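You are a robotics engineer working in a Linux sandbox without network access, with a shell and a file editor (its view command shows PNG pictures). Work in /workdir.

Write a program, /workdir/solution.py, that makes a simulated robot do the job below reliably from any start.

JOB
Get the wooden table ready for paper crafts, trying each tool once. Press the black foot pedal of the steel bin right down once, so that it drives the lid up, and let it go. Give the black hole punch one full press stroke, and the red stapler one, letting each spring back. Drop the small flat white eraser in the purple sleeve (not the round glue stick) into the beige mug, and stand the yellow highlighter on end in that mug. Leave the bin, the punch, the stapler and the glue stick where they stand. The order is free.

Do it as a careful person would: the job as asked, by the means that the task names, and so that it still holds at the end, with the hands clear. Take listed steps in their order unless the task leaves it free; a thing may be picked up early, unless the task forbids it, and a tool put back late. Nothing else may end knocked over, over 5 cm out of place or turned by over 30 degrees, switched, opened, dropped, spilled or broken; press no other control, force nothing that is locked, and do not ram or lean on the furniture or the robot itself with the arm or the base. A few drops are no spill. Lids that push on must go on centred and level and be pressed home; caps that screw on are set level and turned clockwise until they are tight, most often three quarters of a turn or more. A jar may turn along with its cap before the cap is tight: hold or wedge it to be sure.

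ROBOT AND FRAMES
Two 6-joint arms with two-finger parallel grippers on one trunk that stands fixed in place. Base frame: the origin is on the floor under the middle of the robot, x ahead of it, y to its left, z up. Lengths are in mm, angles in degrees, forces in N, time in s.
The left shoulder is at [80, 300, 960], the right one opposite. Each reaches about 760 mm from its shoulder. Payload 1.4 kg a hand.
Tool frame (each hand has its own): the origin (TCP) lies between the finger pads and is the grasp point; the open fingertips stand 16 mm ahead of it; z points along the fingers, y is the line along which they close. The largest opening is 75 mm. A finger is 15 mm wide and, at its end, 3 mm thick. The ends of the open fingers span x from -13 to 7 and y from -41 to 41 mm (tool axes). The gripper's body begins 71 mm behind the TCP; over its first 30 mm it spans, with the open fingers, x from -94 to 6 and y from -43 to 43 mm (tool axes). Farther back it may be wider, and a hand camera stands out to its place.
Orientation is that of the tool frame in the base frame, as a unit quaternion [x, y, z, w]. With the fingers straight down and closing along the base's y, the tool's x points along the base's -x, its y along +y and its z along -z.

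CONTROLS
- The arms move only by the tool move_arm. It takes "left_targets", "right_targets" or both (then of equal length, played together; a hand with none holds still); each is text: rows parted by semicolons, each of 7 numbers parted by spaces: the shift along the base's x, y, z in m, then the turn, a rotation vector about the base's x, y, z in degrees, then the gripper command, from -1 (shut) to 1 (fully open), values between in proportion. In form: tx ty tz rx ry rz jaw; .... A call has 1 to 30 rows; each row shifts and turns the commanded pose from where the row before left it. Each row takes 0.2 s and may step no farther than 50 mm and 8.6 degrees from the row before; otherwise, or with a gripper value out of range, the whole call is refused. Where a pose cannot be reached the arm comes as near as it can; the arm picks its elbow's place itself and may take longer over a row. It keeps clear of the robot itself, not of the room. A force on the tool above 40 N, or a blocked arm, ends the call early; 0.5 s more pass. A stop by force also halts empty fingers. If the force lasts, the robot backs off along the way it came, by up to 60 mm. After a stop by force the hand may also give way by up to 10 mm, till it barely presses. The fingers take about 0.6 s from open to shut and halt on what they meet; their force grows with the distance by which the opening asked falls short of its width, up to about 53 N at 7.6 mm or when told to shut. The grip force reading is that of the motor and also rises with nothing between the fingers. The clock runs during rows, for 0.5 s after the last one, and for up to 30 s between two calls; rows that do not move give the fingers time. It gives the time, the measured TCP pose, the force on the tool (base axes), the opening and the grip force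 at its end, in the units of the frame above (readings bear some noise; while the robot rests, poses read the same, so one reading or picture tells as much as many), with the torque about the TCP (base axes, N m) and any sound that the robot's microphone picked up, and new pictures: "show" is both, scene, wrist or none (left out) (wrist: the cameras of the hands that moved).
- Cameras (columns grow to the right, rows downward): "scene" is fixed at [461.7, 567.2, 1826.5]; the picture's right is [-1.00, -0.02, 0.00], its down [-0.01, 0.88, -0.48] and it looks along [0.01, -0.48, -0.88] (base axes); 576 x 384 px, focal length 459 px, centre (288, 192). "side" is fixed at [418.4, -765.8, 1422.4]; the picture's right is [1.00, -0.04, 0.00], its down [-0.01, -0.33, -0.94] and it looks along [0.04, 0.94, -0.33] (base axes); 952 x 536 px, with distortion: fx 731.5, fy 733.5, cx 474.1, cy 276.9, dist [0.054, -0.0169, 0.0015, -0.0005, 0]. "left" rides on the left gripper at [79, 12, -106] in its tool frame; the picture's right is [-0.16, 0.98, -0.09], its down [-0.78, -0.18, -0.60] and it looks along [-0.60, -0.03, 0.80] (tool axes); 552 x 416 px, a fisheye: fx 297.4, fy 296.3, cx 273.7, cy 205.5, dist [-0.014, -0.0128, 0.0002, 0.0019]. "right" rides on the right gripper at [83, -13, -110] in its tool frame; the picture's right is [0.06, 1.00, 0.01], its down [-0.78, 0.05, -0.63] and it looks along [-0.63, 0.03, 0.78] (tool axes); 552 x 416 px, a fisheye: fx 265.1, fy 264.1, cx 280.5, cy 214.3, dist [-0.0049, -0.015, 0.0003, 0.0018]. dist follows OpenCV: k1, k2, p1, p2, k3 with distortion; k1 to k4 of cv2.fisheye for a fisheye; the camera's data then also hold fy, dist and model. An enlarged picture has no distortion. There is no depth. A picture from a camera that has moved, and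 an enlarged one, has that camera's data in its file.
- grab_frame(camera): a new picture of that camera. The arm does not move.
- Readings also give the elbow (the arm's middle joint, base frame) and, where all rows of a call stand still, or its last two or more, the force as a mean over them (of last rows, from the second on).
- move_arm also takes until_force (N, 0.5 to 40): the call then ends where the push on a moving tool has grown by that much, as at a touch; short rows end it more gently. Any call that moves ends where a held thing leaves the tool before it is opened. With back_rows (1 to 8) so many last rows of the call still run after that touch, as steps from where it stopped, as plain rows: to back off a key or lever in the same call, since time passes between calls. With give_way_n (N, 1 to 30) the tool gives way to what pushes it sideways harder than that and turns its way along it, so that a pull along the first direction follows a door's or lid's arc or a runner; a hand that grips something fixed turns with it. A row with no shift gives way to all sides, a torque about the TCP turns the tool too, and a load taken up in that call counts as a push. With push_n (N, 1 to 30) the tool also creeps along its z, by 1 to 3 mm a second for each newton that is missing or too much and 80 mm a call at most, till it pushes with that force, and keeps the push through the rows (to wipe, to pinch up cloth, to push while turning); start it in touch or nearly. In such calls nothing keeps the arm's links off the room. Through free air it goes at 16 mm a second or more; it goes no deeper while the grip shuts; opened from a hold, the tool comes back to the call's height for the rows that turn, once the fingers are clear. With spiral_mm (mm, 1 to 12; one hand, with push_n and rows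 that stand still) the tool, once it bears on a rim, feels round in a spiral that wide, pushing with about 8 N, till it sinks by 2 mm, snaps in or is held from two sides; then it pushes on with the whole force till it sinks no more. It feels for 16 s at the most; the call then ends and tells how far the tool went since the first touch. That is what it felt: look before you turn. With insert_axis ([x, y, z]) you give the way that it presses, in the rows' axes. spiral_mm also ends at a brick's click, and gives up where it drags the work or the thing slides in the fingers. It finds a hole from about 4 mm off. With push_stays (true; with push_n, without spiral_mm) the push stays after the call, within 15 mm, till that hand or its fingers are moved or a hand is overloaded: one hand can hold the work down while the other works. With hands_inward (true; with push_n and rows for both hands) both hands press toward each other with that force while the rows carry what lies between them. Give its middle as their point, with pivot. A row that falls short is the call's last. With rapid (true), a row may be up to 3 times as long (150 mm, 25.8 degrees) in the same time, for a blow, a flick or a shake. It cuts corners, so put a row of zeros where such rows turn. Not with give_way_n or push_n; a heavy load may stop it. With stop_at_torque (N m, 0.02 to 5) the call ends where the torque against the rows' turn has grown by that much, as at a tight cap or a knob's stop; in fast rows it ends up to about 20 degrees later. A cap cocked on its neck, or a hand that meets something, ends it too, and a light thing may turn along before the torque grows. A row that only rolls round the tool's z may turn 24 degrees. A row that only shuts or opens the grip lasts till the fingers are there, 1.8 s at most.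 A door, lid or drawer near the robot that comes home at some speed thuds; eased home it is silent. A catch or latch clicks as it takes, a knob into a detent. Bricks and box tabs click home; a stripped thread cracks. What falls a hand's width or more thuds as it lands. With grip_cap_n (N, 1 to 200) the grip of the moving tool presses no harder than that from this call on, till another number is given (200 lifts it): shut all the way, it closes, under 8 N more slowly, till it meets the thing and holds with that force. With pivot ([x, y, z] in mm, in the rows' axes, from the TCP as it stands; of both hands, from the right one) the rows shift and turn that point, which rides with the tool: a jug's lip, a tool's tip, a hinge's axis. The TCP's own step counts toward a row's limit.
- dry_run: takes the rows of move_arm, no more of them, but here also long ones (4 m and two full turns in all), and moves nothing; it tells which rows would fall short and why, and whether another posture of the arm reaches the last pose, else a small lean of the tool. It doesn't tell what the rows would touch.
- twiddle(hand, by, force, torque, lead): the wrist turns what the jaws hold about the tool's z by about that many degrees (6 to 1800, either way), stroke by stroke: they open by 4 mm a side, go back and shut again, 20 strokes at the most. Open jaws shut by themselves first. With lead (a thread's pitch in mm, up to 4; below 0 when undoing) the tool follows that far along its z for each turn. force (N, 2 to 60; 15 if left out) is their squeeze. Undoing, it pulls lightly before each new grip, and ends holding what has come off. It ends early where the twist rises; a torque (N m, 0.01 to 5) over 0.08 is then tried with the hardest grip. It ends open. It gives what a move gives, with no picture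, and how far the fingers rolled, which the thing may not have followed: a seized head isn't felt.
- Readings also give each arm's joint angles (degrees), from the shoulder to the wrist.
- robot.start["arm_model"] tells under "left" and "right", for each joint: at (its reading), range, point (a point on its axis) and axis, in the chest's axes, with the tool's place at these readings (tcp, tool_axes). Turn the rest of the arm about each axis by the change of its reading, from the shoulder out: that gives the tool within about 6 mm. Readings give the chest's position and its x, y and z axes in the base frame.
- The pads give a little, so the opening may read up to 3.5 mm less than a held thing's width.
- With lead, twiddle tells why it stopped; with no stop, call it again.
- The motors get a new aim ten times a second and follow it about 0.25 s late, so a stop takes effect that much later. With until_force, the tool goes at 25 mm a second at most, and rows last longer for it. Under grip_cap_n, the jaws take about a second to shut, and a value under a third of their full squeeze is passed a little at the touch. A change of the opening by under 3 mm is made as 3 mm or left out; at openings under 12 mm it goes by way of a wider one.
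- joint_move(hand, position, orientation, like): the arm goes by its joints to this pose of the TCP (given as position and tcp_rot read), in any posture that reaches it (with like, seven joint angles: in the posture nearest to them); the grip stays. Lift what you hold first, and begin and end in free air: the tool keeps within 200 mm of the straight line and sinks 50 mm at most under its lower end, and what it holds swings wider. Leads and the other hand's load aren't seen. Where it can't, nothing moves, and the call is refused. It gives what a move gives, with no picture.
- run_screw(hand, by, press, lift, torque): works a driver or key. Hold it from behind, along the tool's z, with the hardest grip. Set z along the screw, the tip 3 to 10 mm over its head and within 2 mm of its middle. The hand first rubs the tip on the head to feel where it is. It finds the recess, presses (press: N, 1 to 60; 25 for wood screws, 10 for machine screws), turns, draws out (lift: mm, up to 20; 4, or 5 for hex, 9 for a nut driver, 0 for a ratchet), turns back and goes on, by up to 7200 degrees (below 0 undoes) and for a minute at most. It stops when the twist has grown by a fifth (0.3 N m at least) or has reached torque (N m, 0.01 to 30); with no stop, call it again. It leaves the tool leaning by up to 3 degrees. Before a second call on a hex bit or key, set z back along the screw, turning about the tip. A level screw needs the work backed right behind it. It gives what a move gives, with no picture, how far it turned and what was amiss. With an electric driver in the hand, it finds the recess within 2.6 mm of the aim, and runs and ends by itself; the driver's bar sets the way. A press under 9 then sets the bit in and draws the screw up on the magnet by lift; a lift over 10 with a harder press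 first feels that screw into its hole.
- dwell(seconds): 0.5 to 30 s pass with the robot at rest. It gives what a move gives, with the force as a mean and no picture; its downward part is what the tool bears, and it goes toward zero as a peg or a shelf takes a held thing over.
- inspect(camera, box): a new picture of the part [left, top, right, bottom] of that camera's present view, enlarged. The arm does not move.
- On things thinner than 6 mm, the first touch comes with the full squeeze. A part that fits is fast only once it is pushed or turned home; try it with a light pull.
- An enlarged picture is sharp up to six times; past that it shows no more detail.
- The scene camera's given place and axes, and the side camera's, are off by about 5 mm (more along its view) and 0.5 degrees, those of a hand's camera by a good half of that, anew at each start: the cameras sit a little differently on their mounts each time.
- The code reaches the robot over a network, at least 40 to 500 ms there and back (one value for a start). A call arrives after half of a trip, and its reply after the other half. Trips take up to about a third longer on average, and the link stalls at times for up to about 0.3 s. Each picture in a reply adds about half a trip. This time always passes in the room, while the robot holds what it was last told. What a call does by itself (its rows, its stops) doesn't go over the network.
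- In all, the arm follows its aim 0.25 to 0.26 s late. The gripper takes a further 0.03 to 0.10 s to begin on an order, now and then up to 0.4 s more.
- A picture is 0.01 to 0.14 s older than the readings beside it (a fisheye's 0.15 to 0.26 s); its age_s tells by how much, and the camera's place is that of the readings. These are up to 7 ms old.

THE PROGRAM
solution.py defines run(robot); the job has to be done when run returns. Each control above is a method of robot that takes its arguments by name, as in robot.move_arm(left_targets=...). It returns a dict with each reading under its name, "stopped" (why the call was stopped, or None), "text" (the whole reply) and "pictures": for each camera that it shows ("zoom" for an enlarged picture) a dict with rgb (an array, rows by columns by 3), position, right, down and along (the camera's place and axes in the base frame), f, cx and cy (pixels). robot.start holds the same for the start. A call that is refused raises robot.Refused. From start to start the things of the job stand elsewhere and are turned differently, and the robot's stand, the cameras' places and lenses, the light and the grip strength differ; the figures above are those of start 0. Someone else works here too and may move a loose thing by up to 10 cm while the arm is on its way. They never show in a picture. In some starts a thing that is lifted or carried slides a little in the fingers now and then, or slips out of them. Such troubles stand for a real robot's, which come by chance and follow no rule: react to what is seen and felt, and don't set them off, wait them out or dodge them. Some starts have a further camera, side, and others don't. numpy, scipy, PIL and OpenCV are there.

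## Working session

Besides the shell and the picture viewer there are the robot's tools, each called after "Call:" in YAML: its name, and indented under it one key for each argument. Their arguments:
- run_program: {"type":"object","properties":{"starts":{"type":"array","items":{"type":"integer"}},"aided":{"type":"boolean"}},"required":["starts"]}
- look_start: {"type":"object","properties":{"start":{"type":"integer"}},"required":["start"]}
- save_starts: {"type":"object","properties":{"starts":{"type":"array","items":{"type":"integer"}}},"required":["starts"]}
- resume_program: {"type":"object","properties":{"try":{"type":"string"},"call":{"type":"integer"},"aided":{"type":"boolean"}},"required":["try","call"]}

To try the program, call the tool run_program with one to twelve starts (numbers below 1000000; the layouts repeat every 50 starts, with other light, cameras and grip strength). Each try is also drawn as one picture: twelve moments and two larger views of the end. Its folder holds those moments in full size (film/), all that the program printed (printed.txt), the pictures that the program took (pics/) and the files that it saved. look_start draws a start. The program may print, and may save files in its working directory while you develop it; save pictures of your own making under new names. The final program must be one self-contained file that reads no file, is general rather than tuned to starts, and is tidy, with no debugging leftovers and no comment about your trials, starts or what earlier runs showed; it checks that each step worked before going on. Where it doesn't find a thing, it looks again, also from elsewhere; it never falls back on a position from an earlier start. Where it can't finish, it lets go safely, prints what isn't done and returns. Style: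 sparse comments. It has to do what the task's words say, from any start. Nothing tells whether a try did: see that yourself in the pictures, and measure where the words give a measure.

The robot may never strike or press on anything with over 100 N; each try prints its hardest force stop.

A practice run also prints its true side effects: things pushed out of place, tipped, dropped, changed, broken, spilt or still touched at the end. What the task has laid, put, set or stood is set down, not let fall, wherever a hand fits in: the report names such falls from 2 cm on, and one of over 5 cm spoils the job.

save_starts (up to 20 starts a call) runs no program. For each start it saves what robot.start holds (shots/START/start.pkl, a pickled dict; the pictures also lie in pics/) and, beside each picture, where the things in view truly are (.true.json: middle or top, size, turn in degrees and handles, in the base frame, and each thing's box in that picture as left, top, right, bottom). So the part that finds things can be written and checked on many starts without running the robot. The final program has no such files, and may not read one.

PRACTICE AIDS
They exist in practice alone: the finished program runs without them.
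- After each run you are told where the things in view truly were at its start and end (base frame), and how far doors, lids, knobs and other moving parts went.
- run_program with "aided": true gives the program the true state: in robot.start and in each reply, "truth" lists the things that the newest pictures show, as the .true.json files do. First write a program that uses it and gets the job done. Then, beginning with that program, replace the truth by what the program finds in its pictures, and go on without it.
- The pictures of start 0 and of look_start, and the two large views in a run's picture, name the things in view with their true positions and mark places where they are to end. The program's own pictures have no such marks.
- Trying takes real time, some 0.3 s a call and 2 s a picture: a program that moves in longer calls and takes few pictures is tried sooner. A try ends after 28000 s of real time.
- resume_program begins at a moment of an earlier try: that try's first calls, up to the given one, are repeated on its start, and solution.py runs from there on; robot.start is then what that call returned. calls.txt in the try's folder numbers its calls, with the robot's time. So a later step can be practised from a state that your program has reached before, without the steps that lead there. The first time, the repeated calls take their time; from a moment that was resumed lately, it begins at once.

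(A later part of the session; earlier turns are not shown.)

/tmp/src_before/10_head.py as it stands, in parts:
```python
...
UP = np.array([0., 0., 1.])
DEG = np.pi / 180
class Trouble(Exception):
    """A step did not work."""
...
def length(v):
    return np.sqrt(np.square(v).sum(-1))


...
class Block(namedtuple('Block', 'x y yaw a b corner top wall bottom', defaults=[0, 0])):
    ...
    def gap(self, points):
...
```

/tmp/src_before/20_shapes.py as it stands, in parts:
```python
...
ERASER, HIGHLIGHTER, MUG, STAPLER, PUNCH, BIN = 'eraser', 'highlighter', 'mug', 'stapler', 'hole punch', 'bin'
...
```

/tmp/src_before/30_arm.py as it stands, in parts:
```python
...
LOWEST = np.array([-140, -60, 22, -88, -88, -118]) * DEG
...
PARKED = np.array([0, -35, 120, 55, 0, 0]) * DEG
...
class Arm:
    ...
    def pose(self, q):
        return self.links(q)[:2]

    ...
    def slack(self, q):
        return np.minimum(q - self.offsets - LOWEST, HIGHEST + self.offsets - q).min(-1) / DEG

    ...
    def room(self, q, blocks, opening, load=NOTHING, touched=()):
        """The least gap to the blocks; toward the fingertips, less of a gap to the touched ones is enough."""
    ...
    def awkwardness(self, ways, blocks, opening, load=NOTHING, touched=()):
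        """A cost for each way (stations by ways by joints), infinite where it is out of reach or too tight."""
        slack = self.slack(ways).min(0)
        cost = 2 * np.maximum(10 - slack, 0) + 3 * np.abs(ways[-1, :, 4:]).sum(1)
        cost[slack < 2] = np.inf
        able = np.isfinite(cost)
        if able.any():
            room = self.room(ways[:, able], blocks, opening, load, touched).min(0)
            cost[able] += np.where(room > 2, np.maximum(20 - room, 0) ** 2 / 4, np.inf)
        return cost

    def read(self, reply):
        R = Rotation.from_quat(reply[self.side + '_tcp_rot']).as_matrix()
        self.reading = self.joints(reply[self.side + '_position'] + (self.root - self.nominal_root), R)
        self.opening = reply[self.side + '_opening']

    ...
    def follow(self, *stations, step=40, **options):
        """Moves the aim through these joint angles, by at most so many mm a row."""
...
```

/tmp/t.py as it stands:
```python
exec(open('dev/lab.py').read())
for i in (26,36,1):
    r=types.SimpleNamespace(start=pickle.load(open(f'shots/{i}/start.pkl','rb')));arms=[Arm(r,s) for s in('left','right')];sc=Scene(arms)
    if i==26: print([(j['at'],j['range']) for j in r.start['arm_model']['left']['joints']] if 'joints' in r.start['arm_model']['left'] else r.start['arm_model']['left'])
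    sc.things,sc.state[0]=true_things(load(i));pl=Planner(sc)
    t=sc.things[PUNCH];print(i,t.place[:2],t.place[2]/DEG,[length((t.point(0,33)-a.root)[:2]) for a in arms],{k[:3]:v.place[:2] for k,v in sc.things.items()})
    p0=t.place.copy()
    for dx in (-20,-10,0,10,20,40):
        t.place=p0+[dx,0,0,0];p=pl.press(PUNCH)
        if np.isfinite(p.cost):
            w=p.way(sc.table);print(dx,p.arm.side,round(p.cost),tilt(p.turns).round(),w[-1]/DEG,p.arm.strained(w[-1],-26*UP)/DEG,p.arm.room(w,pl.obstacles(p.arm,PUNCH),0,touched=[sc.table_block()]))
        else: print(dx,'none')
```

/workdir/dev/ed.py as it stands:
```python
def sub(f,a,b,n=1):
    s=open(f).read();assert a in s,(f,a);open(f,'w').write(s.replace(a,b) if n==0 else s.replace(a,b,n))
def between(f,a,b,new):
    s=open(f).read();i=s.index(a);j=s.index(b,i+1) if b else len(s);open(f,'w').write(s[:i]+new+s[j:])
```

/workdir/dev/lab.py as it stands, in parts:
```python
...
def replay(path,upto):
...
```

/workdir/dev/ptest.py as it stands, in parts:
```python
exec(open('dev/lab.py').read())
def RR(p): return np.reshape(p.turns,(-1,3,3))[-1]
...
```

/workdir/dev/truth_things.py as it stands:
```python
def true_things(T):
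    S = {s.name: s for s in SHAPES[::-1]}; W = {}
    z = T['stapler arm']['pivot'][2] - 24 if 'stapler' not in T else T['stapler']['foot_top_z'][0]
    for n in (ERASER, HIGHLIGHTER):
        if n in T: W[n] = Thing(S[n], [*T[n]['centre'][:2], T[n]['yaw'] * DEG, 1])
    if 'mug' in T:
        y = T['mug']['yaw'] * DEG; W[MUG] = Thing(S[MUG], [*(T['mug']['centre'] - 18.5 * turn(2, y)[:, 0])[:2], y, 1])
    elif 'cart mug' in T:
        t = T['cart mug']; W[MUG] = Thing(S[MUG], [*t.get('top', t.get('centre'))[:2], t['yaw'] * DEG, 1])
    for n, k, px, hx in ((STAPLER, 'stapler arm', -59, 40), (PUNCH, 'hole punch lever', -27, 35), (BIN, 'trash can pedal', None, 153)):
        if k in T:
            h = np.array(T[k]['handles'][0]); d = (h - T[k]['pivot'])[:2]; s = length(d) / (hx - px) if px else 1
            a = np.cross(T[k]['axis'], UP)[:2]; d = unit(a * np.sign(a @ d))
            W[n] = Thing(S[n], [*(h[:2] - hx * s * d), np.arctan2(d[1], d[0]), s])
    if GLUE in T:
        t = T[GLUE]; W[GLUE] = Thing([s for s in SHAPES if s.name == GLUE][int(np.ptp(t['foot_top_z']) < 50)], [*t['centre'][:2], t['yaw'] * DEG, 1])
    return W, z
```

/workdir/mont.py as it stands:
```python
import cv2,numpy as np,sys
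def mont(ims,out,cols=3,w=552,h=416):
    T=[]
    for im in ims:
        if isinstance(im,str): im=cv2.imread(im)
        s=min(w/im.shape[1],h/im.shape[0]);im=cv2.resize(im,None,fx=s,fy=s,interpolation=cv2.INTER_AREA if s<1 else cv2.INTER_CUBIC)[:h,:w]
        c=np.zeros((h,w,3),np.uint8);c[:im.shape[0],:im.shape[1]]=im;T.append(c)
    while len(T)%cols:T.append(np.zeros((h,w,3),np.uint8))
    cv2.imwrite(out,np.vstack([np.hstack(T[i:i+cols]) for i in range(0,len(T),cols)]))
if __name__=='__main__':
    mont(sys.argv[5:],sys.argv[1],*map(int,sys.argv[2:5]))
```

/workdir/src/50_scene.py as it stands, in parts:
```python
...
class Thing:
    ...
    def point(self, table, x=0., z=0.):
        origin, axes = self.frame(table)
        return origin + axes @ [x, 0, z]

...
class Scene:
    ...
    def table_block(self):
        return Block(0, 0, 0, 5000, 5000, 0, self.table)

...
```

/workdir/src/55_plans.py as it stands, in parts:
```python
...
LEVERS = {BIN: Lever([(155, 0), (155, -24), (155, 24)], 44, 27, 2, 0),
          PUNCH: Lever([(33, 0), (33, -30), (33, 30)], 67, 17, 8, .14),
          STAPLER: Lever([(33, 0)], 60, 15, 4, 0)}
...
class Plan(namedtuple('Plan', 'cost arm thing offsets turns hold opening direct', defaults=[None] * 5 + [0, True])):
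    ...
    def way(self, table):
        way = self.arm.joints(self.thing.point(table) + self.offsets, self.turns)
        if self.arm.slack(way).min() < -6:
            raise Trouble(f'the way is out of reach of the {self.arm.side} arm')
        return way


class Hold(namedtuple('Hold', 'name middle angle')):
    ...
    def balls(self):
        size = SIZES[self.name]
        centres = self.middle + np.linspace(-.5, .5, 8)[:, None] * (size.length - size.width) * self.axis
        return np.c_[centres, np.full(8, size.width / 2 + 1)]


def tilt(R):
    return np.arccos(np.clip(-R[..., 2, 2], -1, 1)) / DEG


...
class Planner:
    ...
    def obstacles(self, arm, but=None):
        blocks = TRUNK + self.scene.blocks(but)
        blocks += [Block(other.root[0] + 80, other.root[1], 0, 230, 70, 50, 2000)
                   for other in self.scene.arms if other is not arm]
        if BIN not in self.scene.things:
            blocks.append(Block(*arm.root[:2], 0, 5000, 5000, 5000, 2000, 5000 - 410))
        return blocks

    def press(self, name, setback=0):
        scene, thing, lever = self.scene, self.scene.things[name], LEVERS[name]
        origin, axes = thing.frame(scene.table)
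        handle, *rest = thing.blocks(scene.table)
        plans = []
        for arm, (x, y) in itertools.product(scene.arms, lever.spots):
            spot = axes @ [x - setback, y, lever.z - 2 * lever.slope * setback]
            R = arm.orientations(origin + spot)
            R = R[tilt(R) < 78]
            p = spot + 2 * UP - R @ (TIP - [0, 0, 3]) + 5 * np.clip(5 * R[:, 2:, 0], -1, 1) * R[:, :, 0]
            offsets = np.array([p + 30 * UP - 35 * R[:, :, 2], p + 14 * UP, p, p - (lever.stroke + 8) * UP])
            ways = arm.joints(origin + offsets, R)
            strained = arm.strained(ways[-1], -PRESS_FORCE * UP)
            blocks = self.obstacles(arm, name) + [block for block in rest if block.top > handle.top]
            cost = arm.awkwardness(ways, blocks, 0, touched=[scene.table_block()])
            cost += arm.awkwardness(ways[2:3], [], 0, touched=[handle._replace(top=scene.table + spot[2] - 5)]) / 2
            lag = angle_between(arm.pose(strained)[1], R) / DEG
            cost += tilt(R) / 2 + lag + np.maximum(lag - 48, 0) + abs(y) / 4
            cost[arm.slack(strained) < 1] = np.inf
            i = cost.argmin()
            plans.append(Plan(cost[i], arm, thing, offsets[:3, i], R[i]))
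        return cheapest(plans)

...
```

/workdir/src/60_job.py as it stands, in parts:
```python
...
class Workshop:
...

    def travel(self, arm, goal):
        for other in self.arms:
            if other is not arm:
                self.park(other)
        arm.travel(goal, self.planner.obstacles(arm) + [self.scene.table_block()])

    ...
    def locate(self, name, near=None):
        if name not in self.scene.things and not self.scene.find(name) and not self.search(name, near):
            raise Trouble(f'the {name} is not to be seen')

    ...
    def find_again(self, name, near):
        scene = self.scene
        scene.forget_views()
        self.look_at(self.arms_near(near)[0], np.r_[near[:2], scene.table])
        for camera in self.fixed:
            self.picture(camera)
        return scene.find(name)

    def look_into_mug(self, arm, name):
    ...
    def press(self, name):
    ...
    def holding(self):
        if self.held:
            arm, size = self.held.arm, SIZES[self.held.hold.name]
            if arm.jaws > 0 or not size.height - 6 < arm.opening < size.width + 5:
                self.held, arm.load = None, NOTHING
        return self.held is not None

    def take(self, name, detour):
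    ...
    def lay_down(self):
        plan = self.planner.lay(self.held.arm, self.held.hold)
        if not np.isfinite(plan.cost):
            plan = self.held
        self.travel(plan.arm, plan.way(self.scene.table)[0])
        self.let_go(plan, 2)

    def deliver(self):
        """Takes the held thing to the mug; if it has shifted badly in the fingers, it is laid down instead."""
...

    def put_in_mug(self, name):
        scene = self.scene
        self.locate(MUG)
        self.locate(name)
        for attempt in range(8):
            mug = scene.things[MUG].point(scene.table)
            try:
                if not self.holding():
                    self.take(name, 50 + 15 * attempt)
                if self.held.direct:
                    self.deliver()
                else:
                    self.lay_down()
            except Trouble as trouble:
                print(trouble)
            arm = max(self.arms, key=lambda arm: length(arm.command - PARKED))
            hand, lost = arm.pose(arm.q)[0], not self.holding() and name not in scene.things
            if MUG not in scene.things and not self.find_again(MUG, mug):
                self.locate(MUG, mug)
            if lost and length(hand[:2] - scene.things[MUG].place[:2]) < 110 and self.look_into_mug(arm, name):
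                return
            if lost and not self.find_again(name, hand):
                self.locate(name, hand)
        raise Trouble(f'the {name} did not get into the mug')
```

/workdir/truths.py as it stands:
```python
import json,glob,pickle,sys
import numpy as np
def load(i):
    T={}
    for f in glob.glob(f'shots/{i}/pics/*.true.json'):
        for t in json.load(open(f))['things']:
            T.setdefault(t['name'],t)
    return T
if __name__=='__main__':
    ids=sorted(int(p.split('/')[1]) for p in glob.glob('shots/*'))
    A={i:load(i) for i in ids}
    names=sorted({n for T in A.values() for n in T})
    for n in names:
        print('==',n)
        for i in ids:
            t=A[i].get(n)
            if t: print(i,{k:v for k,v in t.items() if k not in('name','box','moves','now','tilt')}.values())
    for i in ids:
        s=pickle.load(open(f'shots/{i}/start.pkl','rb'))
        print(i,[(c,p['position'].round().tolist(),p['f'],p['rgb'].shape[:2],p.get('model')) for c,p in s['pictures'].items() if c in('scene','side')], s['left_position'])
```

```bash
cd /workdir && cat > /tmp/e1.py <<'E'
exec(open('/workdir/dev/ed.py').read())
P='src/55_plans.py';J='src/60_job.py';S='src/50_scene.py';A='src/30_arm.py'
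sub(A,"np.where(room > 2, np.maximum(20 - room, 0) ** 2 / 4, np.inf)","np.where(room > -4, np.maximum(20 - room, 0) ** 2 / 4 + 40 * np.maximum(2 - room, 0), np.inf)")
sub(P,"""            offsets = np.array([p + 30 * UP - 35 * R[:, :, 2], p + 14 * UP, p, p - (lever.stroke + 8) * UP])
""","""            pressed = p + lever.drift * axes[:, 0] - (lever.stroke + 6) * UP
            offsets = np.array([p + 30 * UP - 35 * R[:, :, 2], p + 14 * UP, p, pressed])
""")
sub(P,"[(33, 0), (33, -30), (33, 30)]","[(33, 0), (33, -18), (33, 18), (33, -34), (33, 34)]")
sub(P,"R[tilt(R) < 78]","R[tilt(R) < 82]")
sub(P,"cost += tilt(R) / 2 + lag + np.maximum(lag - 48, 0) + abs(y) / 4","cost += tilt(R) / 2 + 3 * np.maximum(tilt(R) - 70, 0) + lag + np.maximum(lag - 48, 0) + y ** 2 / 120")
between(A,"    def travel(",None,'''    def via(self, start, goal, blocks):
        """The posture nearest to the direct way through which the goal is reached in free air, if there is one."""
        opening = max(self.jaws, self.opening)
        ends = self.room(np.array([start, goal]), blocks, opening, self.load)
        vias = np.random.default_rng(0).normal(size=(1500, 6)) * np.linspace(0, .9, 1500)[:, None] + (start + goal) / 2
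        vias = vias[self.slack(vias) >= min(2, self.slack(start), self.slack(goal)) - .01]
        detour = length(vias - start) + length(vias - goal)
        detour += length(self.pose(vias)[0] - self.pose((start + goal) / 2)[0]) / 200
        for margin in (25, 12):
            for batch in np.array_split(vias[np.argsort(detour)], 20):
                ways = np.r_[np.linspace(start, batch, 20), np.linspace(batch, goal, 20)]
                p = self.pose(ways)[0]
                needed = np.minimum(ends[0] - 2 + length(p - p[0]) / 8, ends[1] - 2 + length(p - p[-1]) / 8)
                free = (self.room(ways, blocks, opening, self.load) >= np.minimum(needed, margin)).all(0)
                if free.any():
                    return batch[free.argmax()]
        return None

    def travel(self, goal, blocks):
        """Goes through free air, with the shoulder raised on the way if there is no room otherwise."""
        for raised in np.outer([0, 10, 25], [0, -DEG, 0, 0, 0, 0]):
            start, end = (np.maximum(q + raised, np.minimum(q, LOWEST)) for q in (self.aim, goal))
            rooms = self.room(np.linspace([self.aim, goal], [start, end], 6), blocks, self.opening, self.load)
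            via = self.via(start, end, blocks) if (rooms >= np.minimum(rooms[0] - 2, 12)).all() else None
            if via is not None:
                return self.follow(*([start, via, end] if raised.any() else [via]), goal)
        raise Trouble(f'the {self.side} arm has no free way')


''')
E
python3 /tmp/e1.py; python3 /tmp/t.py | tail -21 | cut -c1-130; grep -n -B3 -A2 "free way" runs/016_start15/notes.txt | cut -c1-170 | head -12; grep "plan bin" runs/016_start15/notes.txt
```

```text
26 [ 814.6 -120.2] 139.89909245378777 [np.float64(830.3544505496427), np.float64(755.973179885283)] {'era': array([593., -82.]), '
-20 right 138 65.0 [13.  60.1 35.7 19.3  1.2 14.5] [13.  73.  44.3 51.2  0.2 12.9] [38.3 29.7 29.5]
-10 right 219 70.0 [11.6 57.4 46.   6.6  2.3 29.1] [11.6 70.5 55.  40.3  0.9 26.1] [22.4 12.1 12.1]
0 right 173 70.0 [11.5 61.9 37.5 10.6  2.3 29.2] [11.5 75.1 46.4 44.4  0.8 26.1] [16.9  8.1  8.1]
10 right 230 80.0 [14.2 67.6 39.5 -7.1 -9.  59.8] [14.2 81.6 48.8 30.5 -9.2 54.3] [30.1 16.3 13.3]
20 right 200 75.0 [13.2 68.3 33.2  3.4 -9.  59.7] [13.2 82.2 42.4 40.  -9.3 54.4] [22.5  8.7  8.7]
40 right 270 81.0 [ 15.3  68.6  37.5  -6.  -22.   60.4] [ 15.3  82.5  46.9  31.2 -21.2  55. ] [21.9  2.4  2.4]
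36 [781.6  30.6] -154.46256560936368 [np.float64(747.0001094651544), np.float64(759.6557046435778)] {'era': array([549.,  67.]), '
-20 left 101 65.0 [-26.6  60.5  36.9  18.2  15.1  27.6] [-26.6  73.2  45.4  48.6  10.8  24.2] [59.5 36.3 36.1]
-10 left 111 65.0 [-23.2  60.9  35.4  18.6   2.2  29. ] [-23.2  73.9  44.1  50.7   0.4  26. ] [50.4 24.3 24.3]
0 left 116 70.0 [-26.   63.3  35.6  11.5  15.2  28.1] [-26.   76.4  44.3  43.6  11.6  24.6] [52.  17.4 17.4]
10 left 155 60.0 [-24.   63.3  37.2  19.5   3.3 103.1] [-24.   76.5  46.1  53.   -0.7  97.6] [36.9 16.7 10.7]
20 left 180 65.0 [-23.7  63.1  42.1   9.8   3.4 103.4] [-23.7  76.5  51.2  44.7   0.   97.7] [28.  17.6 12. ]
40 left 408 70.0 [-20.8  67.5  35.6   6.7  -8.7  89.5] [-20.8  81.3  44.9  43.3  -9.5  83.4] [12.1 14.4  8.1]
1 [766.1  16.4] 152.66764050783232 [np.float64(727.0113738127387), np.float64(752.9999074662026)] {'era': array([549.,  62.]), 'hi
-20 left 107 65.0 [-26.2  58.6  38.5  17.9   2.3  28.9] [-26.2  71.5  47.1  50.    0.5  26. ] [57.8 32.2 32.2]
-10 left 111 70.0 [-27.5  61.6  37.6  11.2  15.2  28. ] [-27.5  74.6  46.3  43.4  11.7  24.6] [47.7 31.6 25.7]
0 left 128 70.0 [-25.5  61.   38.2  10.7   2.3  29.2] [-25.5  74.2  47.1  44.5   0.8  26.1] [41.3 12.9 12.9]
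10 left 141 75.0 [-29.2  64.9  37.5   3.   16.2  43.3] [-29.2  78.2  46.4  36.3  13.1  38.6] [41.7 11.1 11.1]
20 left 150 65.0 [-24.8  65.9  35.2  13.9   3.4 103.4] [-24.8  79.5  44.3  48.7   0.   97.7] [20.5  8.4  8.4]
40 right 196 75.0 [ 24.8  67.   37.5   0.5   8.5 -74.6] [ 24.8  80.8  46.8  37.5   9.1 -68.6] [34.8 33.2 27.6]
25-[42|10] depths bin [-0.9 -1.  -1.2 -1.2 -1.3  0.6  6.1 21.8 28.2 29.5 32.5]
26-[43|10]    at [  4.5  -1.  -37. ] rot 1 lag 20 aimz -80 open 0.0 [0.4, 0.7, 27.2] 6.5 18.3 F=[] 
27-[44|10]    at [10.5 -0.7 56.8] rot 1 lag 1 aimz 6 open 0.0 [-3.0, 1.0, -4.1] -0.0 -0.0 F=[] 
28:[44|10] TROUBLE the right arm has no free way
29:[44|10] TROUBLE the right arm has no free way
30:[44|10] TROUBLE the right arm has no free way
31-[48|12] in place stapler True {'sta': 2, 'hig': 2, 'era': 1, 'mug': 0, 'hol': 2, 'bin': 1, 'glu': 0, 'nap': 1} err(-1,2,-2,-0)
32-[48|12] plan stapler right cost 37 tilt 25 bank 0 None True [35.7 30.7 66.6 57.7  0.  -0. ]
[27|9] plan bin right cost 34 tilt 18 bank 18 None True [-17.6  25.9  78.4  62.5  12.4  50.4]
```

```bash
cd /workdir && cat > /tmp/t.py <<'E'
exec(open('dev/lab.py').read())
sc,L=replay('runs/016_start15',10);pl=Planner(sc);a=sc.arms[1];a.jaws=a.opening=0
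print({k[:3]:v.place for k,v in sc.things.items()})
s=pl.press(BIN).way(sc.table)[0];g=pl.press(PUNCH).way(sc.table)[0];B=pl.obstacles(a)+[sc.table_block()]
print(s/DEG,g/DEG)
for q in np.linspace(s,g,9):
    r=[a.room(q,[b],0) for b in B];i=np.argmin(r);c,rad=a.balls(q,0);print(round(r[i]),np.array(B[i][:2]),np.argmin(B[i].gap(c)-rad),len(rad),a.pose(q)[0])
print(a.via(s,g,B))
a.command=s-a.offsets;a.follow=lambda *q:print('follow',np.array(q)/DEG);a.travel(g,B)
E
python3 /tmp/t.py
```

```text
{'sta': array([442.6, -75.2,   1.6,   0.9]), 'hig': array([534.2, 252.2,   1.3,   1. ]), 'era': array([495.8,  54.4,   4.4,   1. ]), 'mug': array([566.8, 120. ,   0.7,   1. ]), 'hol': array([611.3, -36. ,   2.6,   1. ]), 'bin': array([ 604.7, -272.6,    3.8,    1. ]), 'glu': array([710.5, 151.7,   1.4,   1. ]), 'nap': array([860. , -76.2,   1. ,   1. ])}
[-18.6  26.   63.7  77.3  12.6  49.3] [ 29.4  44.7  33.2  62.1  -1.  -13.8]
30 [ 604.7 -272.6] 32 52 [ 464.1 -367.7 1030.1]
-11 [ 604.7 -272.6] 46 52 [ 484.2 -337.6 1029.5]
-60 [ 604.7 -272.6] 46 52 [ 502.6 -304.5 1029.3]
-105 [ 604.7 -272.6] 46 52 [ 519.  -268.5 1029.8]
-106 [ 604.7 -272.6] 46 52 [ 532.8 -229.2 1031.1]
-87 [ 604.7 -272.6] 46 52 [ 543.4 -187.  1033.5]
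-37 [ 604.7 -272.6] 46 52 [ 550.  -141.8 1037.1]
18 [ 604.7 -272.6] 46 52 [ 552.1  -94.  1042. ]
57 [606.3 -32.6] 0 52 [ 548.8  -44.2 1048.1]
None
follow [[-18.6  16.   63.7  77.3  12.6  49.3]
 [  3.3 -11.1  43.4  82.8  -7.   57.2]
 [ 29.4  34.7  33.2  62.1  -1.  -13.8]
 [ 29.4  44.7  33.2  62.1  -1.  -13.8]]
```

```bash
cd /workdir && cat > /tmp/e1.py <<'E'
exec(open('/workdir/dev/ed.py').read())
P='src/55_plans.py';J='src/60_job.py';S='src/50_scene.py';A='src/30_arm.py'
between(A,"    def via(",None,'''    def travel(self, goal, blocks):
        """Goes through free air: straight, by way of one more posture, or drawing the arm in as it turns."""
        start, opening = self.aim, max(self.jaws, self.opening)
        ends = self.room(np.array([start, goal]), blocks, opening, self.load)
        noise = np.random.default_rng(0).normal(size=(1000, 6)) * np.linspace(0, .8, 1000)[:, None]
        routes = []
        for drawn_in in np.outer([0, .3, .6, 1], [0, 1, 1, 1, .5, 0]):
            first, last = (q + drawn_in * (PARKED - q) for q in (start, goal))
            routes += [(start, first, via, last, goal) for via in (first + last) / 2 + noise[::1 + 2 * drawn_in.any()]]
        routes = np.array(routes)
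        routes = routes[self.slack(routes[:, 2]) >= min(2, self.slack(start), self.slack(goal)) - .01]
        p = self.pose(routes)[0]
        detour = length(np.diff(routes, axis=1)).sum(1) + length(p[:, 2] - p[0, 2]) / 200
        for margin in (25, 12):
            for batch in np.array_split(routes[np.argsort(detour)], 40):
                ways = np.concatenate([np.linspace(batch[:, i], batch[:, i + 1], n) for i, n in enumerate((8, 18, 18, 8))])
                p = self.pose(ways)[0]
                needed = np.minimum(ends[0] - 2 + length(p - p[0]) / 8, ends[1] - 2 + length(p - p[-1]) / 8)
                free = (self.room(ways, blocks, opening, self.load) >= np.minimum(needed, margin)).all(0)
                if free.any():
                    route = batch[free.argmax()]
                    return self.follow(*route[1:-1][np.diff(route[:-1], axis=0).any(1)], goal)
        raise Trouble(f'the {self.side} arm has no free way')


''')
between(J,"    def put_in_mug(",None,'''    def put_in_mug(self, name):
        scene = self.scene
        self.locate(MUG)
        self.locate(name)
        for attempt in range(8):
            mug = scene.things[MUG].point(scene.table)
            try:
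                if not self.holding():
                    self.take(name, 50 + 15 * attempt)
                if self.held.direct:
                    self.deliver()
                else:
                    self.lay_down()
            except Trouble as trouble:
                print(trouble)
            arm = max(self.arms, key=lambda arm: length(arm.command - PARKED))
            hand, lost = arm.pose(arm.q)[0], not self.holding() and name not in scene.things
            if MUG not in scene.things and not self.find_again(MUG, mug):
                self.locate(MUG, mug)
            if lost and length(hand[:2] - scene.things[MUG].place[:2]) < 110 and self.look_into_mug(arm, name):
                return
            if lost and not self.find_again(name, hand):
                self.locate(name, hand)
        raise Trouble(f'the {name} did not get into the mug')


''')
E
python3 /tmp/e1.py; sed -i '/a.via/d' /tmp/t.py; python3 /tmp/t.py | tail -5; sed -n '/def bear_down/,/def holding/p' src/60_job.py | grep -c pressing; ./mk.sh
```

```text
57 [606.3 -32.6] 0 52 [ 548.8  -44.2 1048.1]
follow [[-18.6 -10.6  97.5  63.9   8.8  49.3]
 [  6.   -3.5  88.2  56.6   1.6  18.1]
 [ 29.4  -3.1  85.3  57.9  -0.7 -13.8]
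 [ 29.4  44.7  33.2  62.1  -1.  -13.8]]
4
1535 solution.py
```

Call:
run_program:
  starts: [26,30,22,1,15,12,0,2,4,5]
  aided: true

```text
start 26: the program ran to its end; ended at 424 s after 260 calls; force stops 0; side effects: none; picture: runs/018_start26/film.png
truly, at the start (base frame, mm): trash can pedal middle [684.0, -456.0, 945.0], turned to -0.0 degrees (shut 0.0, open 6.0); hole punch lever middle [807.0, -114.0, 962.0], turned to -0.0 degrees (shut 0.0, open 16.0); stapler arm middle [651.0, -179.0, 947.0], turned to -0.0 degrees (shut 0.0, open 9.0); eraser middle [593.0, -82.0, 912.0], turned -177.0 degrees; cart mug top [716.0, 20.0, 911.0], turned -10.0 degrees; highlighter middle [698.0, 244.0, 915.0], turned -43.0 degrees; mug middle [734.0, 17.0, 956.0], turned -10.0 degrees
truly, at the end (base frame, mm): trash can pedal middle [684.0, -456.0, 945.0], turned to -0.0 degrees (shut 0.0, open 6.0); hole punch lever middle [807.0, -114.0, 962.0], turned to -0.0 degrees (shut 0.0, open 16.0); stapler arm middle [651.0, -180.0, 947.0], turned to -0.0 degrees (shut 0.0, open 9.0); cart mug top [715.0, 20.0, 911.0], turned -9.0 degrees; highlighter middle [729.0, 18.0, 972.0], turned -16.0 degrees; stapler middle [652.0, -178.0, 922.0], turned -105.0 degrees
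truly, parts that move: trash can pedal turns from 0 (shut) to 6 (open) degrees: -0 at the start, -0 to 6.5 on the way, -0 at the end; hole punch lever turns from 0 (shut) to 16 (open) degrees: -0 at the start, -0 to 16 on the way, -0 at the end; stapler arm turns from 0 (shut) to 9 (open) degrees: -0 at the start, -0 to 9 on the way, -0 at the end; trash can lid turns from 0 (shut) to 94 (open) degrees: -0 at the start, -0 to 26.2 on the way, -0 at the end
the place of the mug stays uncertain
the place of the mug stays uncertain
the eraser is not to be seen
Not done: putting the eraser into the mug

start 30: the program ran to its end; ended at 288 s after 170 calls; force stops 0; side effects: none; picture: runs/018_start30/film.png
truly, at the start (base frame, mm): trash can pedal middle [704.0, -402.0, 944.0], turned to -0.0 degrees (shut 0.0, open 6.0); hole punch lever middle [759.0, 15.0, 960.0], turned to -0.0 degrees (shut 0.0, open 16.0); stapler arm middle [609.0, -68.0, 949.0], turned to -0.0 degrees (shut 0.0, open 9.0); eraser middle [545.0, 50.0, 911.0], turned 116.0 degrees; cart mug top [716.0, 183.0, 910.0], turned 54.0 degrees; highlighter middle [529.0, 308.0, 914.0], turned -29.0 degrees; stapler middle [610.0, -67.0, 922.0], turned -127.0 degrees; mug middle [726.0, 198.0, 955.0], turned 54.0 degrees; trash can middle [813.0, -299.0, 1078.0], turned -47.0 degrees
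truly, at the end (base frame, mm): trash can pedal middle [704.0, -402.0, 944.0], turned to -0.0 degrees (shut 0.0, open 6.0); hole punch lever middle [760.0, 15.0, 960.0], turned to -0.0 degrees (shut 0.0, open 16.0); stapler arm middle [609.0, -69.0, 949.0], turned to -0.0 degrees (shut 0.0, open 9.0); eraser middle [722.0, 174.0, 916.0], turned -144.0 degrees; cart mug top [716.0, 183.0, 910.0], turned 54.0 degrees; highlighter middle [695.0, 194.0, 969.0], turned -1.0 degrees; stapler middle [610.0, -67.0, 922.0], turned -127.0 degrees
truly, parts that move: trash can pedal turns from 0 (shut) to 6 (open) degrees: -0 at the start, -0 to 6.5 on the way, -0 at the end; hole punch lever turns from 0 (shut) to 16 (open) degrees: -0 at the start, -0 to 16 on the way, -0 at the end; stapler arm turns from 0 (shut) to 9 (open) degrees: -0 at the start, -0 to 9 on the way, -0 at the end; trash can lid turns from 0 (shut) to 94 (open) degrees: -0 at the start, -0 to 19.7 on the way, -0 at the end
the eraser did not go into the mug
the highlighter did not go into the mug
Done.

start 22: the program ran to its end; ended at 258 s after 164 calls; force stops 0; side effects: none; picture: runs/018_start22/film.png
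truly, at the start (base frame, mm): trash can pedal middle [551.0, -278.0, 933.0], turned to -0.0 degrees (shut 0.0, open 6.0); hole punch lever middle [737.0, -51.0, 950.0], turned to -0.0 degrees (shut 0.0, open 16.0); stapler arm middle [588.0, -80.0, 938.0], turned to -0.0 degrees (shut 0.0, open 9.0); eraser middle [548.0, 45.0, 900.0], turned 129.0 degrees; cart mug top [618.0, 180.0, 899.0], turned -4.0 degrees; highlighter middle [718.0, 308.0, 903.0], turned -16.0 degrees; mug middle [636.0, 178.0, 944.0], turned -4.0 degrees; stapler middle [589.0, -79.0, 911.0], turned -147.0 degrees; trash can middle [692.0, -330.0, 1066.0], turned -110.0 degrees; hole punch middle [746.0, -47.0, 912.0], turned -71.0 degrees
truly, at the end (base frame, mm): trash can pedal middle [551.0, -278.0, 933.0], turned to -0.0 degrees (shut 0.0, open 6.0); hole punch lever middle [737.0, -51.0, 950.0], turned to -0.0 degrees (shut 0.0, open 16.0); stapler arm middle [588.0, -80.0, 938.0], turned to -0.0 degrees (shut 0.0, open 9.0); eraser middle [619.0, 180.0, 905.0], turned 166.0 degrees; cart mug top [618.0, 180.0, 899.0], turned -4.0 degrees; highlighter middle [614.0, 157.0, 960.0], turned -14.0 degrees; mug middle [636.0, 178.0, 944.0], turned -4.0 degrees; stapler middle [589.0, -79.0, 911.0], turned -147.0 degrees; trash can middle [692.0, -330.0, 1066.0], turned -110.0 degrees
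truly, parts that move: trash can pedal turns from 0 (shut) to 6 (open) degrees: -0 at the start, -0 to 6.5 on the way, -0 at the end; hole punch lever turns from 0 (shut) to 16 (open) degrees: -0 at the start, -0 to 16 on the way, -0 at the end; stapler arm turns from 0 (shut) to 9 (open) degrees: -0 at the start, -0 to 9 on the way, -0 at the end; trash can lid turns from 0 (shut) to 94 (open) degrees: -0 at the start, -0 to 23.3 on the way, -0 at the end
Done.

start 1: the program ran to its end; ended at 403 s after 194 calls; force stops 0; side effects: none; picture: runs/018_start1/film.png
truly, at the start (base frame, mm): trash can pedal middle [714.0, -323.0, 949.0], turned to -0.0 degrees (shut 0.0, open 6.0); hole punch lever middle [757.0, 21.0, 967.0], turned to -0.0 degrees (shut 0.0, open 16.0); stapler arm middle [617.0, -59.0, 951.0], turned to -0.0 degrees (shut 0.0, open 9.0); eraser middle [549.0, 62.0, 916.0], turned -104.0 degrees; cart mug top [693.0, 140.0, 915.0], turned 71.0 degrees; highlighter middle [594.0, 293.0, 918.0], turned -141.0 degrees; stapler middle [616.0, -58.0, 926.0], turned -64.0 degrees; mug middle [699.0, 157.0, 960.0], turned 71.0 degrees
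truly, at the end (base frame, mm): trash can pedal middle [714.0, -323.0, 949.0], turned to -0.0 degrees (shut 0.0, open 6.0); hole punch lever middle [757.0, 21.0, 967.0], turned to -0.0 degrees (shut 0.0, open 16.0); stapler arm middle [617.0, -59.0, 951.0], turned to -0.0 degrees (shut 0.0, open 9.0); eraser middle [683.0, 144.0, 921.0], turned 130.0 degrees; cart mug top [693.0, 140.0, 915.0], turned 70.0 degrees; highlighter middle [692.0, 142.0, 967.0], turned 162.0 degrees; stapler middle [616.0, -58.0, 926.0], turned -64.0 degrees; mug middle [699.0, 157.0, 960.0], turned 70.0 degrees
truly, parts that move: trash can pedal turns from 0 (shut) to 6 (open) degrees: -0 at the start, -0 to 6.5 on the way, -0 at the end; hole punch lever turns from 0 (shut) to 16 (open) degrees: -0 at the start, -0 to 16 on the way, -0 at the end; stapler arm turns from 0 (shut) to 9 (open) degrees: -0 at the start, -0 to 9 on the way, -0 at the end; trash can lid turns from 0 (shut) to 94 (open) degrees: -0 at the start, -0 to 28.5 on the way, -0 at the end
the eraser is not to be seen
Not done: putting the eraser into the mug

start 15: the program ran to its end; ended at 212 s after 145 calls; force stops 0; side effects: none; picture: runs/018_start15/film.png
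truly, at the start (base frame, mm): trash can pedal middle [483.0, -360.0, 949.0], turned to -0.0 degrees (shut 0.0, open 6.0); hole punch lever middle [605.0, -33.0, 966.0], turned to -0.0 degrees (shut 0.0, open 16.0); stapler arm middle [443.0, -78.0, 948.0], turned to -0.0 degrees (shut 0.0, open 9.0); eraser middle [496.0, 52.0, 916.0], turned -108.0 degrees; cart mug top [568.0, 118.0, 915.0], turned 38.0 degrees; highlighter middle [535.0, 249.0, 918.0], turned 73.0 degrees; mug middle [582.0, 129.0, 960.0], turned 38.0 degrees; trash can middle [605.0, -274.0, 1082.0], turned -55.0 degrees; stapler middle [443.0, -77.0, 925.0], turned -87.0 degrees; glue stick middle [711.0, 150.0, 959.0], turned 109.0 degrees
truly, at the end (base frame, mm): trash can pedal middle [483.0, -360.0, 949.0], turned to -0.0 degrees (shut 0.0, open 6.0); hole punch lever middle [605.0, -33.0, 966.0], turned to -0.0 degrees (shut 0.0, open 16.0); stapler arm middle [443.0, -78.0, 948.0], turned to -0.0 degrees (shut 0.0, open 9.0); eraser middle [572.0, 103.0, 921.0], turned -5.0 degrees; cart mug top [568.0, 118.0, 915.0], turned 38.0 degrees; highlighter middle [572.0, 129.0, 976.0], turned 24.0 degrees; stapler middle [443.0, -77.0, 925.0], turned -87.0 degrees; trash can middle [605.0, -274.0, 1082.0], turned -55.0 degrees; mug middle [582.0, 129.0, 960.0], turned 38.0 degrees; trash can lid middle [604.0, -274.0, 1273.0], turned to -0.0 degrees (shut 0.0, open 94.0); hole punch middle [614.0, -38.0, 928.0], turned -123.0 degrees
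truly, parts that move: trash can pedal turns from 0 (shut) to 6 (open) degrees: -0 at the start, -0 to 6.5 on the way, -0 at the end; hole punch lever turns from 0 (shut) to 16 (open) degrees: -0 at the start, -0 to 16 on the way, -0 at the end; stapler arm turns from 0 (shut) to 9 (open) degrees: -0 at the start, -0 to 9 on the way, -0 at the end; trash can lid turns from 0 (shut) to 94 (open) degrees: -0 at the start, -0 to 14.1 on the way, -0 at the end
Done.

start 12: the program ran to its end; ended at 253 s after 142 calls; force stops 0; side effects: none; picture: runs/018_start12/film.png
truly, at the start (base frame, mm): trash can pedal middle [618.0, 372.0, 945.0], turned to -0.0 degrees (shut 0.0, open 6.0); hole punch lever middle [423.0, 691.0, 962.0], turned to -0.0 degrees (shut 0.0, open 16.0); stapler arm middle [366.0, 529.0, 946.0], turned to -0.0 degrees (shut 0.0, open 9.0); eraser middle [260.0, 600.0, 911.0], turned -85.0 degrees; highlighter middle [48.0, 852.0, 914.0], turned 14.0 degrees; stapler middle [364.0, 530.0, 921.0], turned -13.0 degrees; trash can middle [603.0, 522.0, 1078.0], turned 6.0 degrees; hole punch middle [433.0, 693.0, 924.0], turned -79.0 degrees
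truly, at the end (base frame, mm): trash can pedal middle [618.0, 372.0, 945.0], turned to -0.0 degrees (shut 0.0, open 6.0); hole punch lever middle [423.0, 691.0, 962.0], turned to -0.0 degrees (shut 0.0, open 16.0); stapler arm middle [366.0, 529.0, 946.0], turned to -0.0 degrees (shut 0.0, open 9.0); eraser middle [247.0, 822.0, 916.0], turned -78.0 degrees; cart mug top [251.0, 813.0, 911.0], turned 162.0 degrees; highlighter middle [272.0, 832.0, 972.0], turned 89.0 degrees; stapler middle [364.0, 530.0, 921.0], turned -13.0 degrees; trash can middle [603.0, 522.0, 1078.0], turned 6.0 degrees; hole punch middle [433.0, 693.0, 924.0], turned -79.0 degrees; trash can lid middle [603.0, 521.0, 1269.0], turned to -0.0 degrees (shut 0.0, open 94.0)
truly, parts that move: trash can pedal turns from 0 (shut) to 6 (open) degrees: -0 at the start, -0 to 6.5 on the way, -0 at the end; hole punch lever turns from 0 (shut) to 16 (open) degrees: -0 at the start, -0 to 16 on the way, -0 at the end; stapler arm turns from 0 (shut) to 9 (open) degrees: -0 at the start, -0 to 9 on the way, -0 at the end; trash can lid turns from 0 (shut) to 94 (open) degrees: -0 at the start, -0 to 34.9 on the way, -0 at the end
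Done.

start 0: the program ran to its end; ended at 235 s after 152 calls; force stops 0; side effects: none; picture: runs/018_start0/film.png
truly, at the start (base frame, mm): trash can pedal middle [644.0, -54.0, 939.0], turned to -0.0 degrees (shut 0.0, open 6.0); hole punch lever middle [677.0, 106.0, 954.0], turned to -0.0 degrees (shut 0.0, open 16.0); stapler arm middle [541.0, 18.0, 943.0], turned to -0.0 degrees (shut 0.0, open 9.0); eraser middle [484.0, 173.0, 906.0], turned -16.0 degrees; cart mug top [611.0, 245.0, 905.0], turned -121.0 degrees; highlighter middle [487.0, 368.0, 909.0], turned -131.0 degrees; mug middle [601.0, 229.0, 950.0], turned -121.0 degrees; stapler middle [541.0, 19.0, 917.0], turned -103.0 degrees; hole punch middle [683.0, 98.0, 918.0], turned -144.0 degrees
truly, at the end (base frame, mm): trash can pedal middle [643.0, -54.0, 939.0], turned to -0.0 degrees (shut 0.0, open 6.0); hole punch lever middle [677.0, 106.0, 954.0], turned to -0.0 degrees (shut 0.0, open 16.0); stapler arm middle [541.0, 18.0, 943.0], turned to -0.0 degrees (shut 0.0, open 9.0); eraser middle [616.0, 244.0, 911.0], turned -7.0 degrees; cart mug top [611.0, 245.0, 905.0], turned -121.0 degrees; highlighter middle [617.0, 243.0, 957.0], turned -102.0 degrees; mug middle [601.0, 229.0, 950.0], turned -121.0 degrees; stapler middle [541.0, 19.0, 917.0], turned -103.0 degrees
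truly, parts that move: trash can pedal turns from 0 (shut) to 6 (open) degrees: -0 at the start, -0 to 6.5 on the way, -0 at the end; hole punch lever turns from 0 (shut) to 16 (open) degrees: -0 at the start, -0 to 16 on the way, -0 at the end; stapler arm turns from 0 (shut) to 9 (open) degrees: -0 at the start, -0 to 9 on the way, -0 at the end; trash can lid turns from 0 (shut) to 94 (open) degrees: -0 at the start, -0 to 25.3 on the way, -0 at the end
Done.

start 2: the program ran to its end; ended at 220 s after 145 calls; force stops 0; side effects: none; picture: runs/018_start2/film.png
truly, at the start (base frame, mm): trash can pedal middle [552.0, -68.0, 933.0], turned to -0.0 degrees (shut 0.0, open 6.0); hole punch lever middle [646.0, 112.0, 951.0], turned to -0.0 degrees (shut 0.0, open 16.0); stapler arm middle [498.0, 34.0, 935.0], turned to -0.0 degrees (shut 0.0, open 9.0); eraser middle [437.0, 174.0, 899.0], turned 145.0 degrees; cart mug top [532.0, 236.0, 899.0], turned 24.0 degrees; highlighter middle [501.0, 410.0, 902.0], turned 166.0 degrees; mug middle [549.0, 243.0, 944.0], turned 24.0 degrees; stapler middle [497.0, 35.0, 910.0], turned -75.0 degrees; trash can middle [665.0, -166.0, 1066.0], turned -131.0 degrees; hole punch middle [654.0, 105.0, 913.0], turned -129.0 degrees
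truly, at the end (base frame, mm): trash can pedal middle [552.0, -68.0, 933.0], turned to -0.0 degrees (shut 0.0, open 6.0); hole punch lever middle [646.0, 112.0, 951.0], turned to -0.0 degrees (shut 0.0, open 16.0); stapler arm middle [498.0, 34.0, 935.0], turned to -0.0 degrees (shut 0.0, open 9.0); eraser middle [529.0, 235.0, 904.0], turned 161.0 degrees; cart mug top [532.0, 236.0, 899.0], turned 24.0 degrees; highlighter middle [554.0, 259.0, 960.0], turned -72.0 degrees; mug middle [549.0, 243.0, 944.0], turned 24.0 degrees; stapler middle [497.0, 35.0, 910.0], turned -75.0 degrees; trash can middle [665.0, -166.0, 1066.0], turned -131.0 degrees; hole punch middle [654.0, 105.0, 913.0], turned -129.0 degrees
truly, parts that move: trash can pedal turns from 0 (shut) to 6 (open) degrees: -0 at the start, -0 to 6.5 on the way, -0 at the end; hole punch lever turns from 0 (shut) to 16 (open) degrees: -0 at the start, -0 to 16 on the way, -0 at the end; stapler arm turns from 0 (shut) to 9 (open) degrees: -0 at the start, -0 to 9 on the way, -0 at the end; trash can lid turns from 0 (shut) to 94 (open) degrees: -0 at the start, -0 to 26.9 on the way, -0 at the end
Done.

start 4: the program ran to its end; ended at 381 s after 230 calls; force stops 0; side effects: none; picture: runs/018_start4/film.png
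truly, at the start (base frame, mm): trash can pedal middle [555.0, -235.0, 944.0], turned to -0.0 degrees (shut 0.0, open 6.0); hole punch lever middle [611.0, -107.0, 961.0], turned to -0.0 degrees (shut 0.0, open 16.0); stapler arm middle [444.0, -184.0, 947.0], turned to -0.0 degrees (shut 0.0, open 9.0); eraser middle [396.0, 43.0, 911.0], turned -131.0 degrees; cart mug top [503.0, 38.0, 910.0], turned -50.0 degrees; highlighter middle [592.0, 143.0, 913.0], turned -23.0 degrees; stapler middle [444.0, -183.0, 921.0], turned -111.0 degrees; mug middle [515.0, 24.0, 955.0], turned -50.0 degrees; trash can middle [666.0, -335.0, 1077.0], turned -132.0 degrees; hole punch middle [620.0, -102.0, 923.0], turned -62.0 degrees
truly, at the end (base frame, mm): trash can pedal middle [555.0, -235.0, 944.0], turned to -0.0 degrees (shut 0.0, open 6.0); hole punch lever middle [611.0, -107.0, 961.0], turned to -0.0 degrees (shut 0.0, open 16.0); stapler arm middle [444.0, -184.0, 947.0], turned to -0.0 degrees (shut 0.0, open 9.0); eraser middle [497.0, 27.0, 916.0], turned -12.0 degrees; cart mug top [503.0, 38.0, 910.0], turned -50.0 degrees; highlighter middle [511.0, 47.0, 971.0], turned 95.0 degrees; stapler middle [444.0, -183.0, 921.0], turned -111.0 degrees; mug middle [515.0, 24.0, 955.0], turned -50.0 degrees; trash can middle [666.0, -335.0, 1077.0], turned -132.0 degrees; hole punch middle [620.0, -102.0, 923.0], turned -62.0 degrees; trash can lid middle [665.0, -334.0, 1268.0], turned to -0.0 degrees (shut 0.0, open 94.0)
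truly, parts that move: trash can pedal turns from 0 (shut) to 6 (open) degrees: -0 at the start, -0 to 6.5 on the way, -0 at the end; hole punch lever turns from 0 (shut) to 16 (open) degrees: -0 at the start, -0 to 16 on the way, -0 at the end; stapler arm turns from 0 (shut) to 9 (open) degrees: -0 at the start, -0 to 9 on the way, -0 at the end; trash can lid turns from 0 (shut) to 94 (open) degrees: -0 at the start, -0 to 25.9 on the way, -0 at the end
the left arm stopped in row 6 (left hand): the held thing left the tool; the commanded pose is now the measured one
Done.

start 5: the program ran to its end; ended at 306 s after 187 calls; force stops 0; side effects: none; picture: runs/018_start5/film.png
truly, at the start (base frame, mm): trash can pedal middle [557.0, -141.0, 938.0], turned to -0.0 degrees (shut 0.0, open 6.0); hole punch lever middle [630.0, 97.0, 955.0], turned to -0.0 degrees (shut 0.0, open 16.0); stapler arm middle [486.0, 24.0, 940.0], turned to -0.0 degrees (shut 0.0, open 9.0); eraser middle [440.0, 156.0, 905.0], turned -19.0 degrees; cart mug top [533.0, 235.0, 904.0], turned -10.0 degrees; highlighter middle [434.0, 396.0, 908.0], turned 151.0 degrees; mug middle [551.0, 232.0, 949.0], turned -10.0 degrees; stapler middle [487.0, 25.0, 915.0], turned -134.0 degrees; trash can middle [685.0, -220.0, 1072.0], turned -121.0 degrees; hole punch middle [640.0, 96.0, 918.0], turned -94.0 degrees; glue stick middle [730.0, 301.0, 945.0], turned 95.0 degrees
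truly, at the end (base frame, mm): trash can pedal middle [557.0, -141.0, 938.0], turned to -0.0 degrees (shut 0.0, open 6.0); hole punch lever middle [630.0, 97.0, 955.0], turned to -0.0 degrees (shut 0.0, open 16.0); stapler arm middle [486.0, 24.0, 940.0], turned to -0.0 degrees (shut 0.0, open 9.0); eraser middle [531.0, 233.0, 910.0], turned -10.0 degrees; cart mug top [533.0, 235.0, 904.0], turned -10.0 degrees; highlighter middle [549.0, 257.0, 965.0], turned 90.0 degrees; mug middle [551.0, 232.0, 949.0], turned -10.0 degrees; stapler middle [487.0, 25.0, 915.0], turned -134.0 degrees; trash can middle [685.0, -220.0, 1072.0], turned -121.0 degrees; hole punch middle [640.0, 96.0, 918.0], turned -94.0 degrees
truly, parts that move: trash can pedal turns from 0 (shut) to 6 (open) degrees: -0 at the start, -0 to 6.5 on the way, -0 at the end; hole punch lever turns from 0 (shut) to 16 (open) degrees: -0 at the start, -0 to 16 on the way, -0 at the end; stapler arm turns from 0 (shut) to 9 (open) degrees: -0 at the start, -0 to 9 on the way, -0 at the end; trash can lid turns from 0 (shut) to 94 (open) degrees: -0 at the start, -0 to 25.4 on the way, -0 at the end
Done.
```

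```bash
cd /workdir && python3 dev/sum.py runs/018_* | sed 's/\({[^}]*find eraser False *} *\)\{2,\}/{..find eraser False..} /g' | cut -c1-900
```

```text
018_start0 bin:r73t41(6.5@21.0 F[23.3, 25.3] x3 tr25.7) hol:l65t45(16.0@16.0 F[21.0] x14 tr16.8) sta:l49t25(9.0@21.0 F[28.5] x6 tr20.7) era:l54t20 mug:l51t40  [ 4.2 -0.4 0. ] true [ 5.5 -0.9 353. ]  hig:l75t30 mug:l46t60 mug:l21t54 mug:l57t56 lean39 | Done. [151
018_start1 bin:r71t40(6.5@20.9 F[20.9, 27.4] x5 tr24.9) hol:l111t70(16.0@16.0 F[17.5, 21.7] x9 tr15.3) sta:r63t45(9.0@21.0 F[22.2, 29.0] x4 tr12.2) era:l86t22 mug:l62t65 {[112|26] shows eraser False} {[114|28] shows eraser False} {[114|28] shows eraser False} {[117|29] shows eraser False} {..find eraser False..} {[151|43] TROUBLE the eraser is not to be seen} hig:l44t30 mug:l10t60 mug:l13t54 mug:l10t57 lean37 | Not done: putting the eraser into the mug [193
018_start12 bin:l50t31(6.5@21.0 F[28.5] x4 tr34.7) hol:l44t30(16.0@16.0 F[18.5] x10 tr17.2) sta:l22t15(9.0@21.0 F[26.0] x7 tr18.2) era:l50t10 mug:l47t40  [ -1.8 6.7 290. ] true [ -4.6 9.7 282. ]  hig:l65t31 mug:l37t62 mug:l34t59 upright | Done. [141
018_start15 bin:r34t18(6.5@23.5 F[28.5] x5 tr31.4) hol:r61t40(16.0@13.5 F[18.5] x10 tr15.1) sta:r37t20(9.0@21.0 F[23.5] x3 tr13.8) era:l79t10 mug:l47t40  [-15.1 -12.6 170. ] true [ 4.6 -14.6 355. ]  hig:l53t25 mug:l11t70 mug:l4t70 upright | Done. [144
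018_start2 bin:l64t35(6.5@21.0 F[24.1, 28.1] x6 tr27.4) hol:l59t41(16.0@16.0 F[18.5] x8 tr15.6) sta:l37t20(9.0@18.5 F[23.5] x9 tr16.2) era:l54t22 mug:l40t25  [ -4.3 -1.6 160. ] true [ -3.1 -0.5 161. ]  hig:l85t30 mug:l31t61 mug:l8t60 upright | Done. [144
018_start22 bin:r43t22(6.5@21.0 F[28.5] x7 tr29.7) hol:r97t55(16.0@13.5 F[17.5, 22.6] x11 tr13.6) sta:r64t45(9.0@21.0 F[21.0] x3 tr12.4) era:l62t30 mug:l55t45  [ 2.6 0.9 160. ] true [ 1.5 -0.3 166. ]  hig:l146t40 {[119|28] LAY} hig:l72t25 mug:l39t70 upright | Done. [163
018_start26 bin:r70t40(6.5@21.0 F[23.3, 26.5] x4 tr24.3) hol:r200t70(16.0@16.6 F[16.6, 21.8] x9 tr12.5) sta:r68t40(9.0@21.0 F[21.7, 28.5] x1 tr11.) era:r90t40 {[95|23] find mug False } {[100|26] in place mug False } {[105|29] find mug False } {[110|32] in place mug False } {[115|35] find mug False } {[120|38] in place mug False } {[125|41] find mug False } {[130|44] in place mug False } {[130|44] TROUBLE the place of the mug stays uncertain} {[135|47] find mug False } {[140|50] in place mug False } {[145|53] find mug False } {[150|56] in place mug False } {[155|59] find mug False } {[160|62] in place mug False } {[165|65] find mug False } {[170|68] in place mug False } {[170|68] TROUBLE the place of the mug stays uncertain} mug:r76t80 {[185|75] shows eraser False} {[187|77] shows eraser False} {[187|77] shows eraser False} {[191|78] shows eraser False} {..find eraser False..} {[226|91] T
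018_start30 bin:r71t40(6.5@20.9 F[20.9, 27.4] x4 tr24.4) hol:l112t65(16.0@16.9 F[16.9, 22.2] x9 tr14.2) sta:r68t40(9.0@21.0 F[22.0, 28.9] x-2 tr11.9) era:l76t30 mug:l65t65 {[104|24] GONE mug} {[105|24] TROUBLE the eraser did not go into the mug} mug:l65t65  [ 0.6 -6. 220. ] true [ 3.9 -6. 221. ]  hig:l91t30 mug:l35t61 {[144|42] GONE mug} {[145|42] TROUBLE the highlighter did not go into the mug} mug:l35t61 lean21 | Done. [169
018_start4 bin:r41t27(6.5@21.0 F[26.0] x5 tr27.8) hol:r56t35(16.0@13.5 F[18.5] x13 tr14.9) sta:r31t20(9.0@18.5 F[23.5] x1 tr13.6) era:l52t5 {[93|19] TROUBLE the left arm stopped in row 6 (left hand): the held thing l} {[96|20] shows eraser False} {[98|22] shows eraser False} {[98|22] shows eraser False} {[101|23] shows eraser False} {..find eraser False..} era:l52t10 mug:l45t35  [ -7.8 -11.6 350. ] true [ -6.1 -11.2 348. ]  {[168|47] in place highlighter False } {[173|50] find hole punch False } hig:l99t40 {[180|51] LAY} hig:r17t20 mug:r8t70 mug:r4t67 upright | Done. [229
018_start5 bin:r44t27(6.5@21.0 F[26.0] x6 tr26.8) hol:l59t40(16.0@13.5 F[18.5] x13 tr15.) sta:l44t30(9.0@18.5 F[28.5] x3 tr15.9) era:l55t30 mug:l46t30  [ -2.8 -0.8 350. ] true [ -1.8 -2.2 350. ]  {[120|28] in place highlighter False } hig:l102t10 {[131|31] LAY} hig:l47t10 mug:l41t80 mug:l17t72 mug:l45t72 upright | Done. [186
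```

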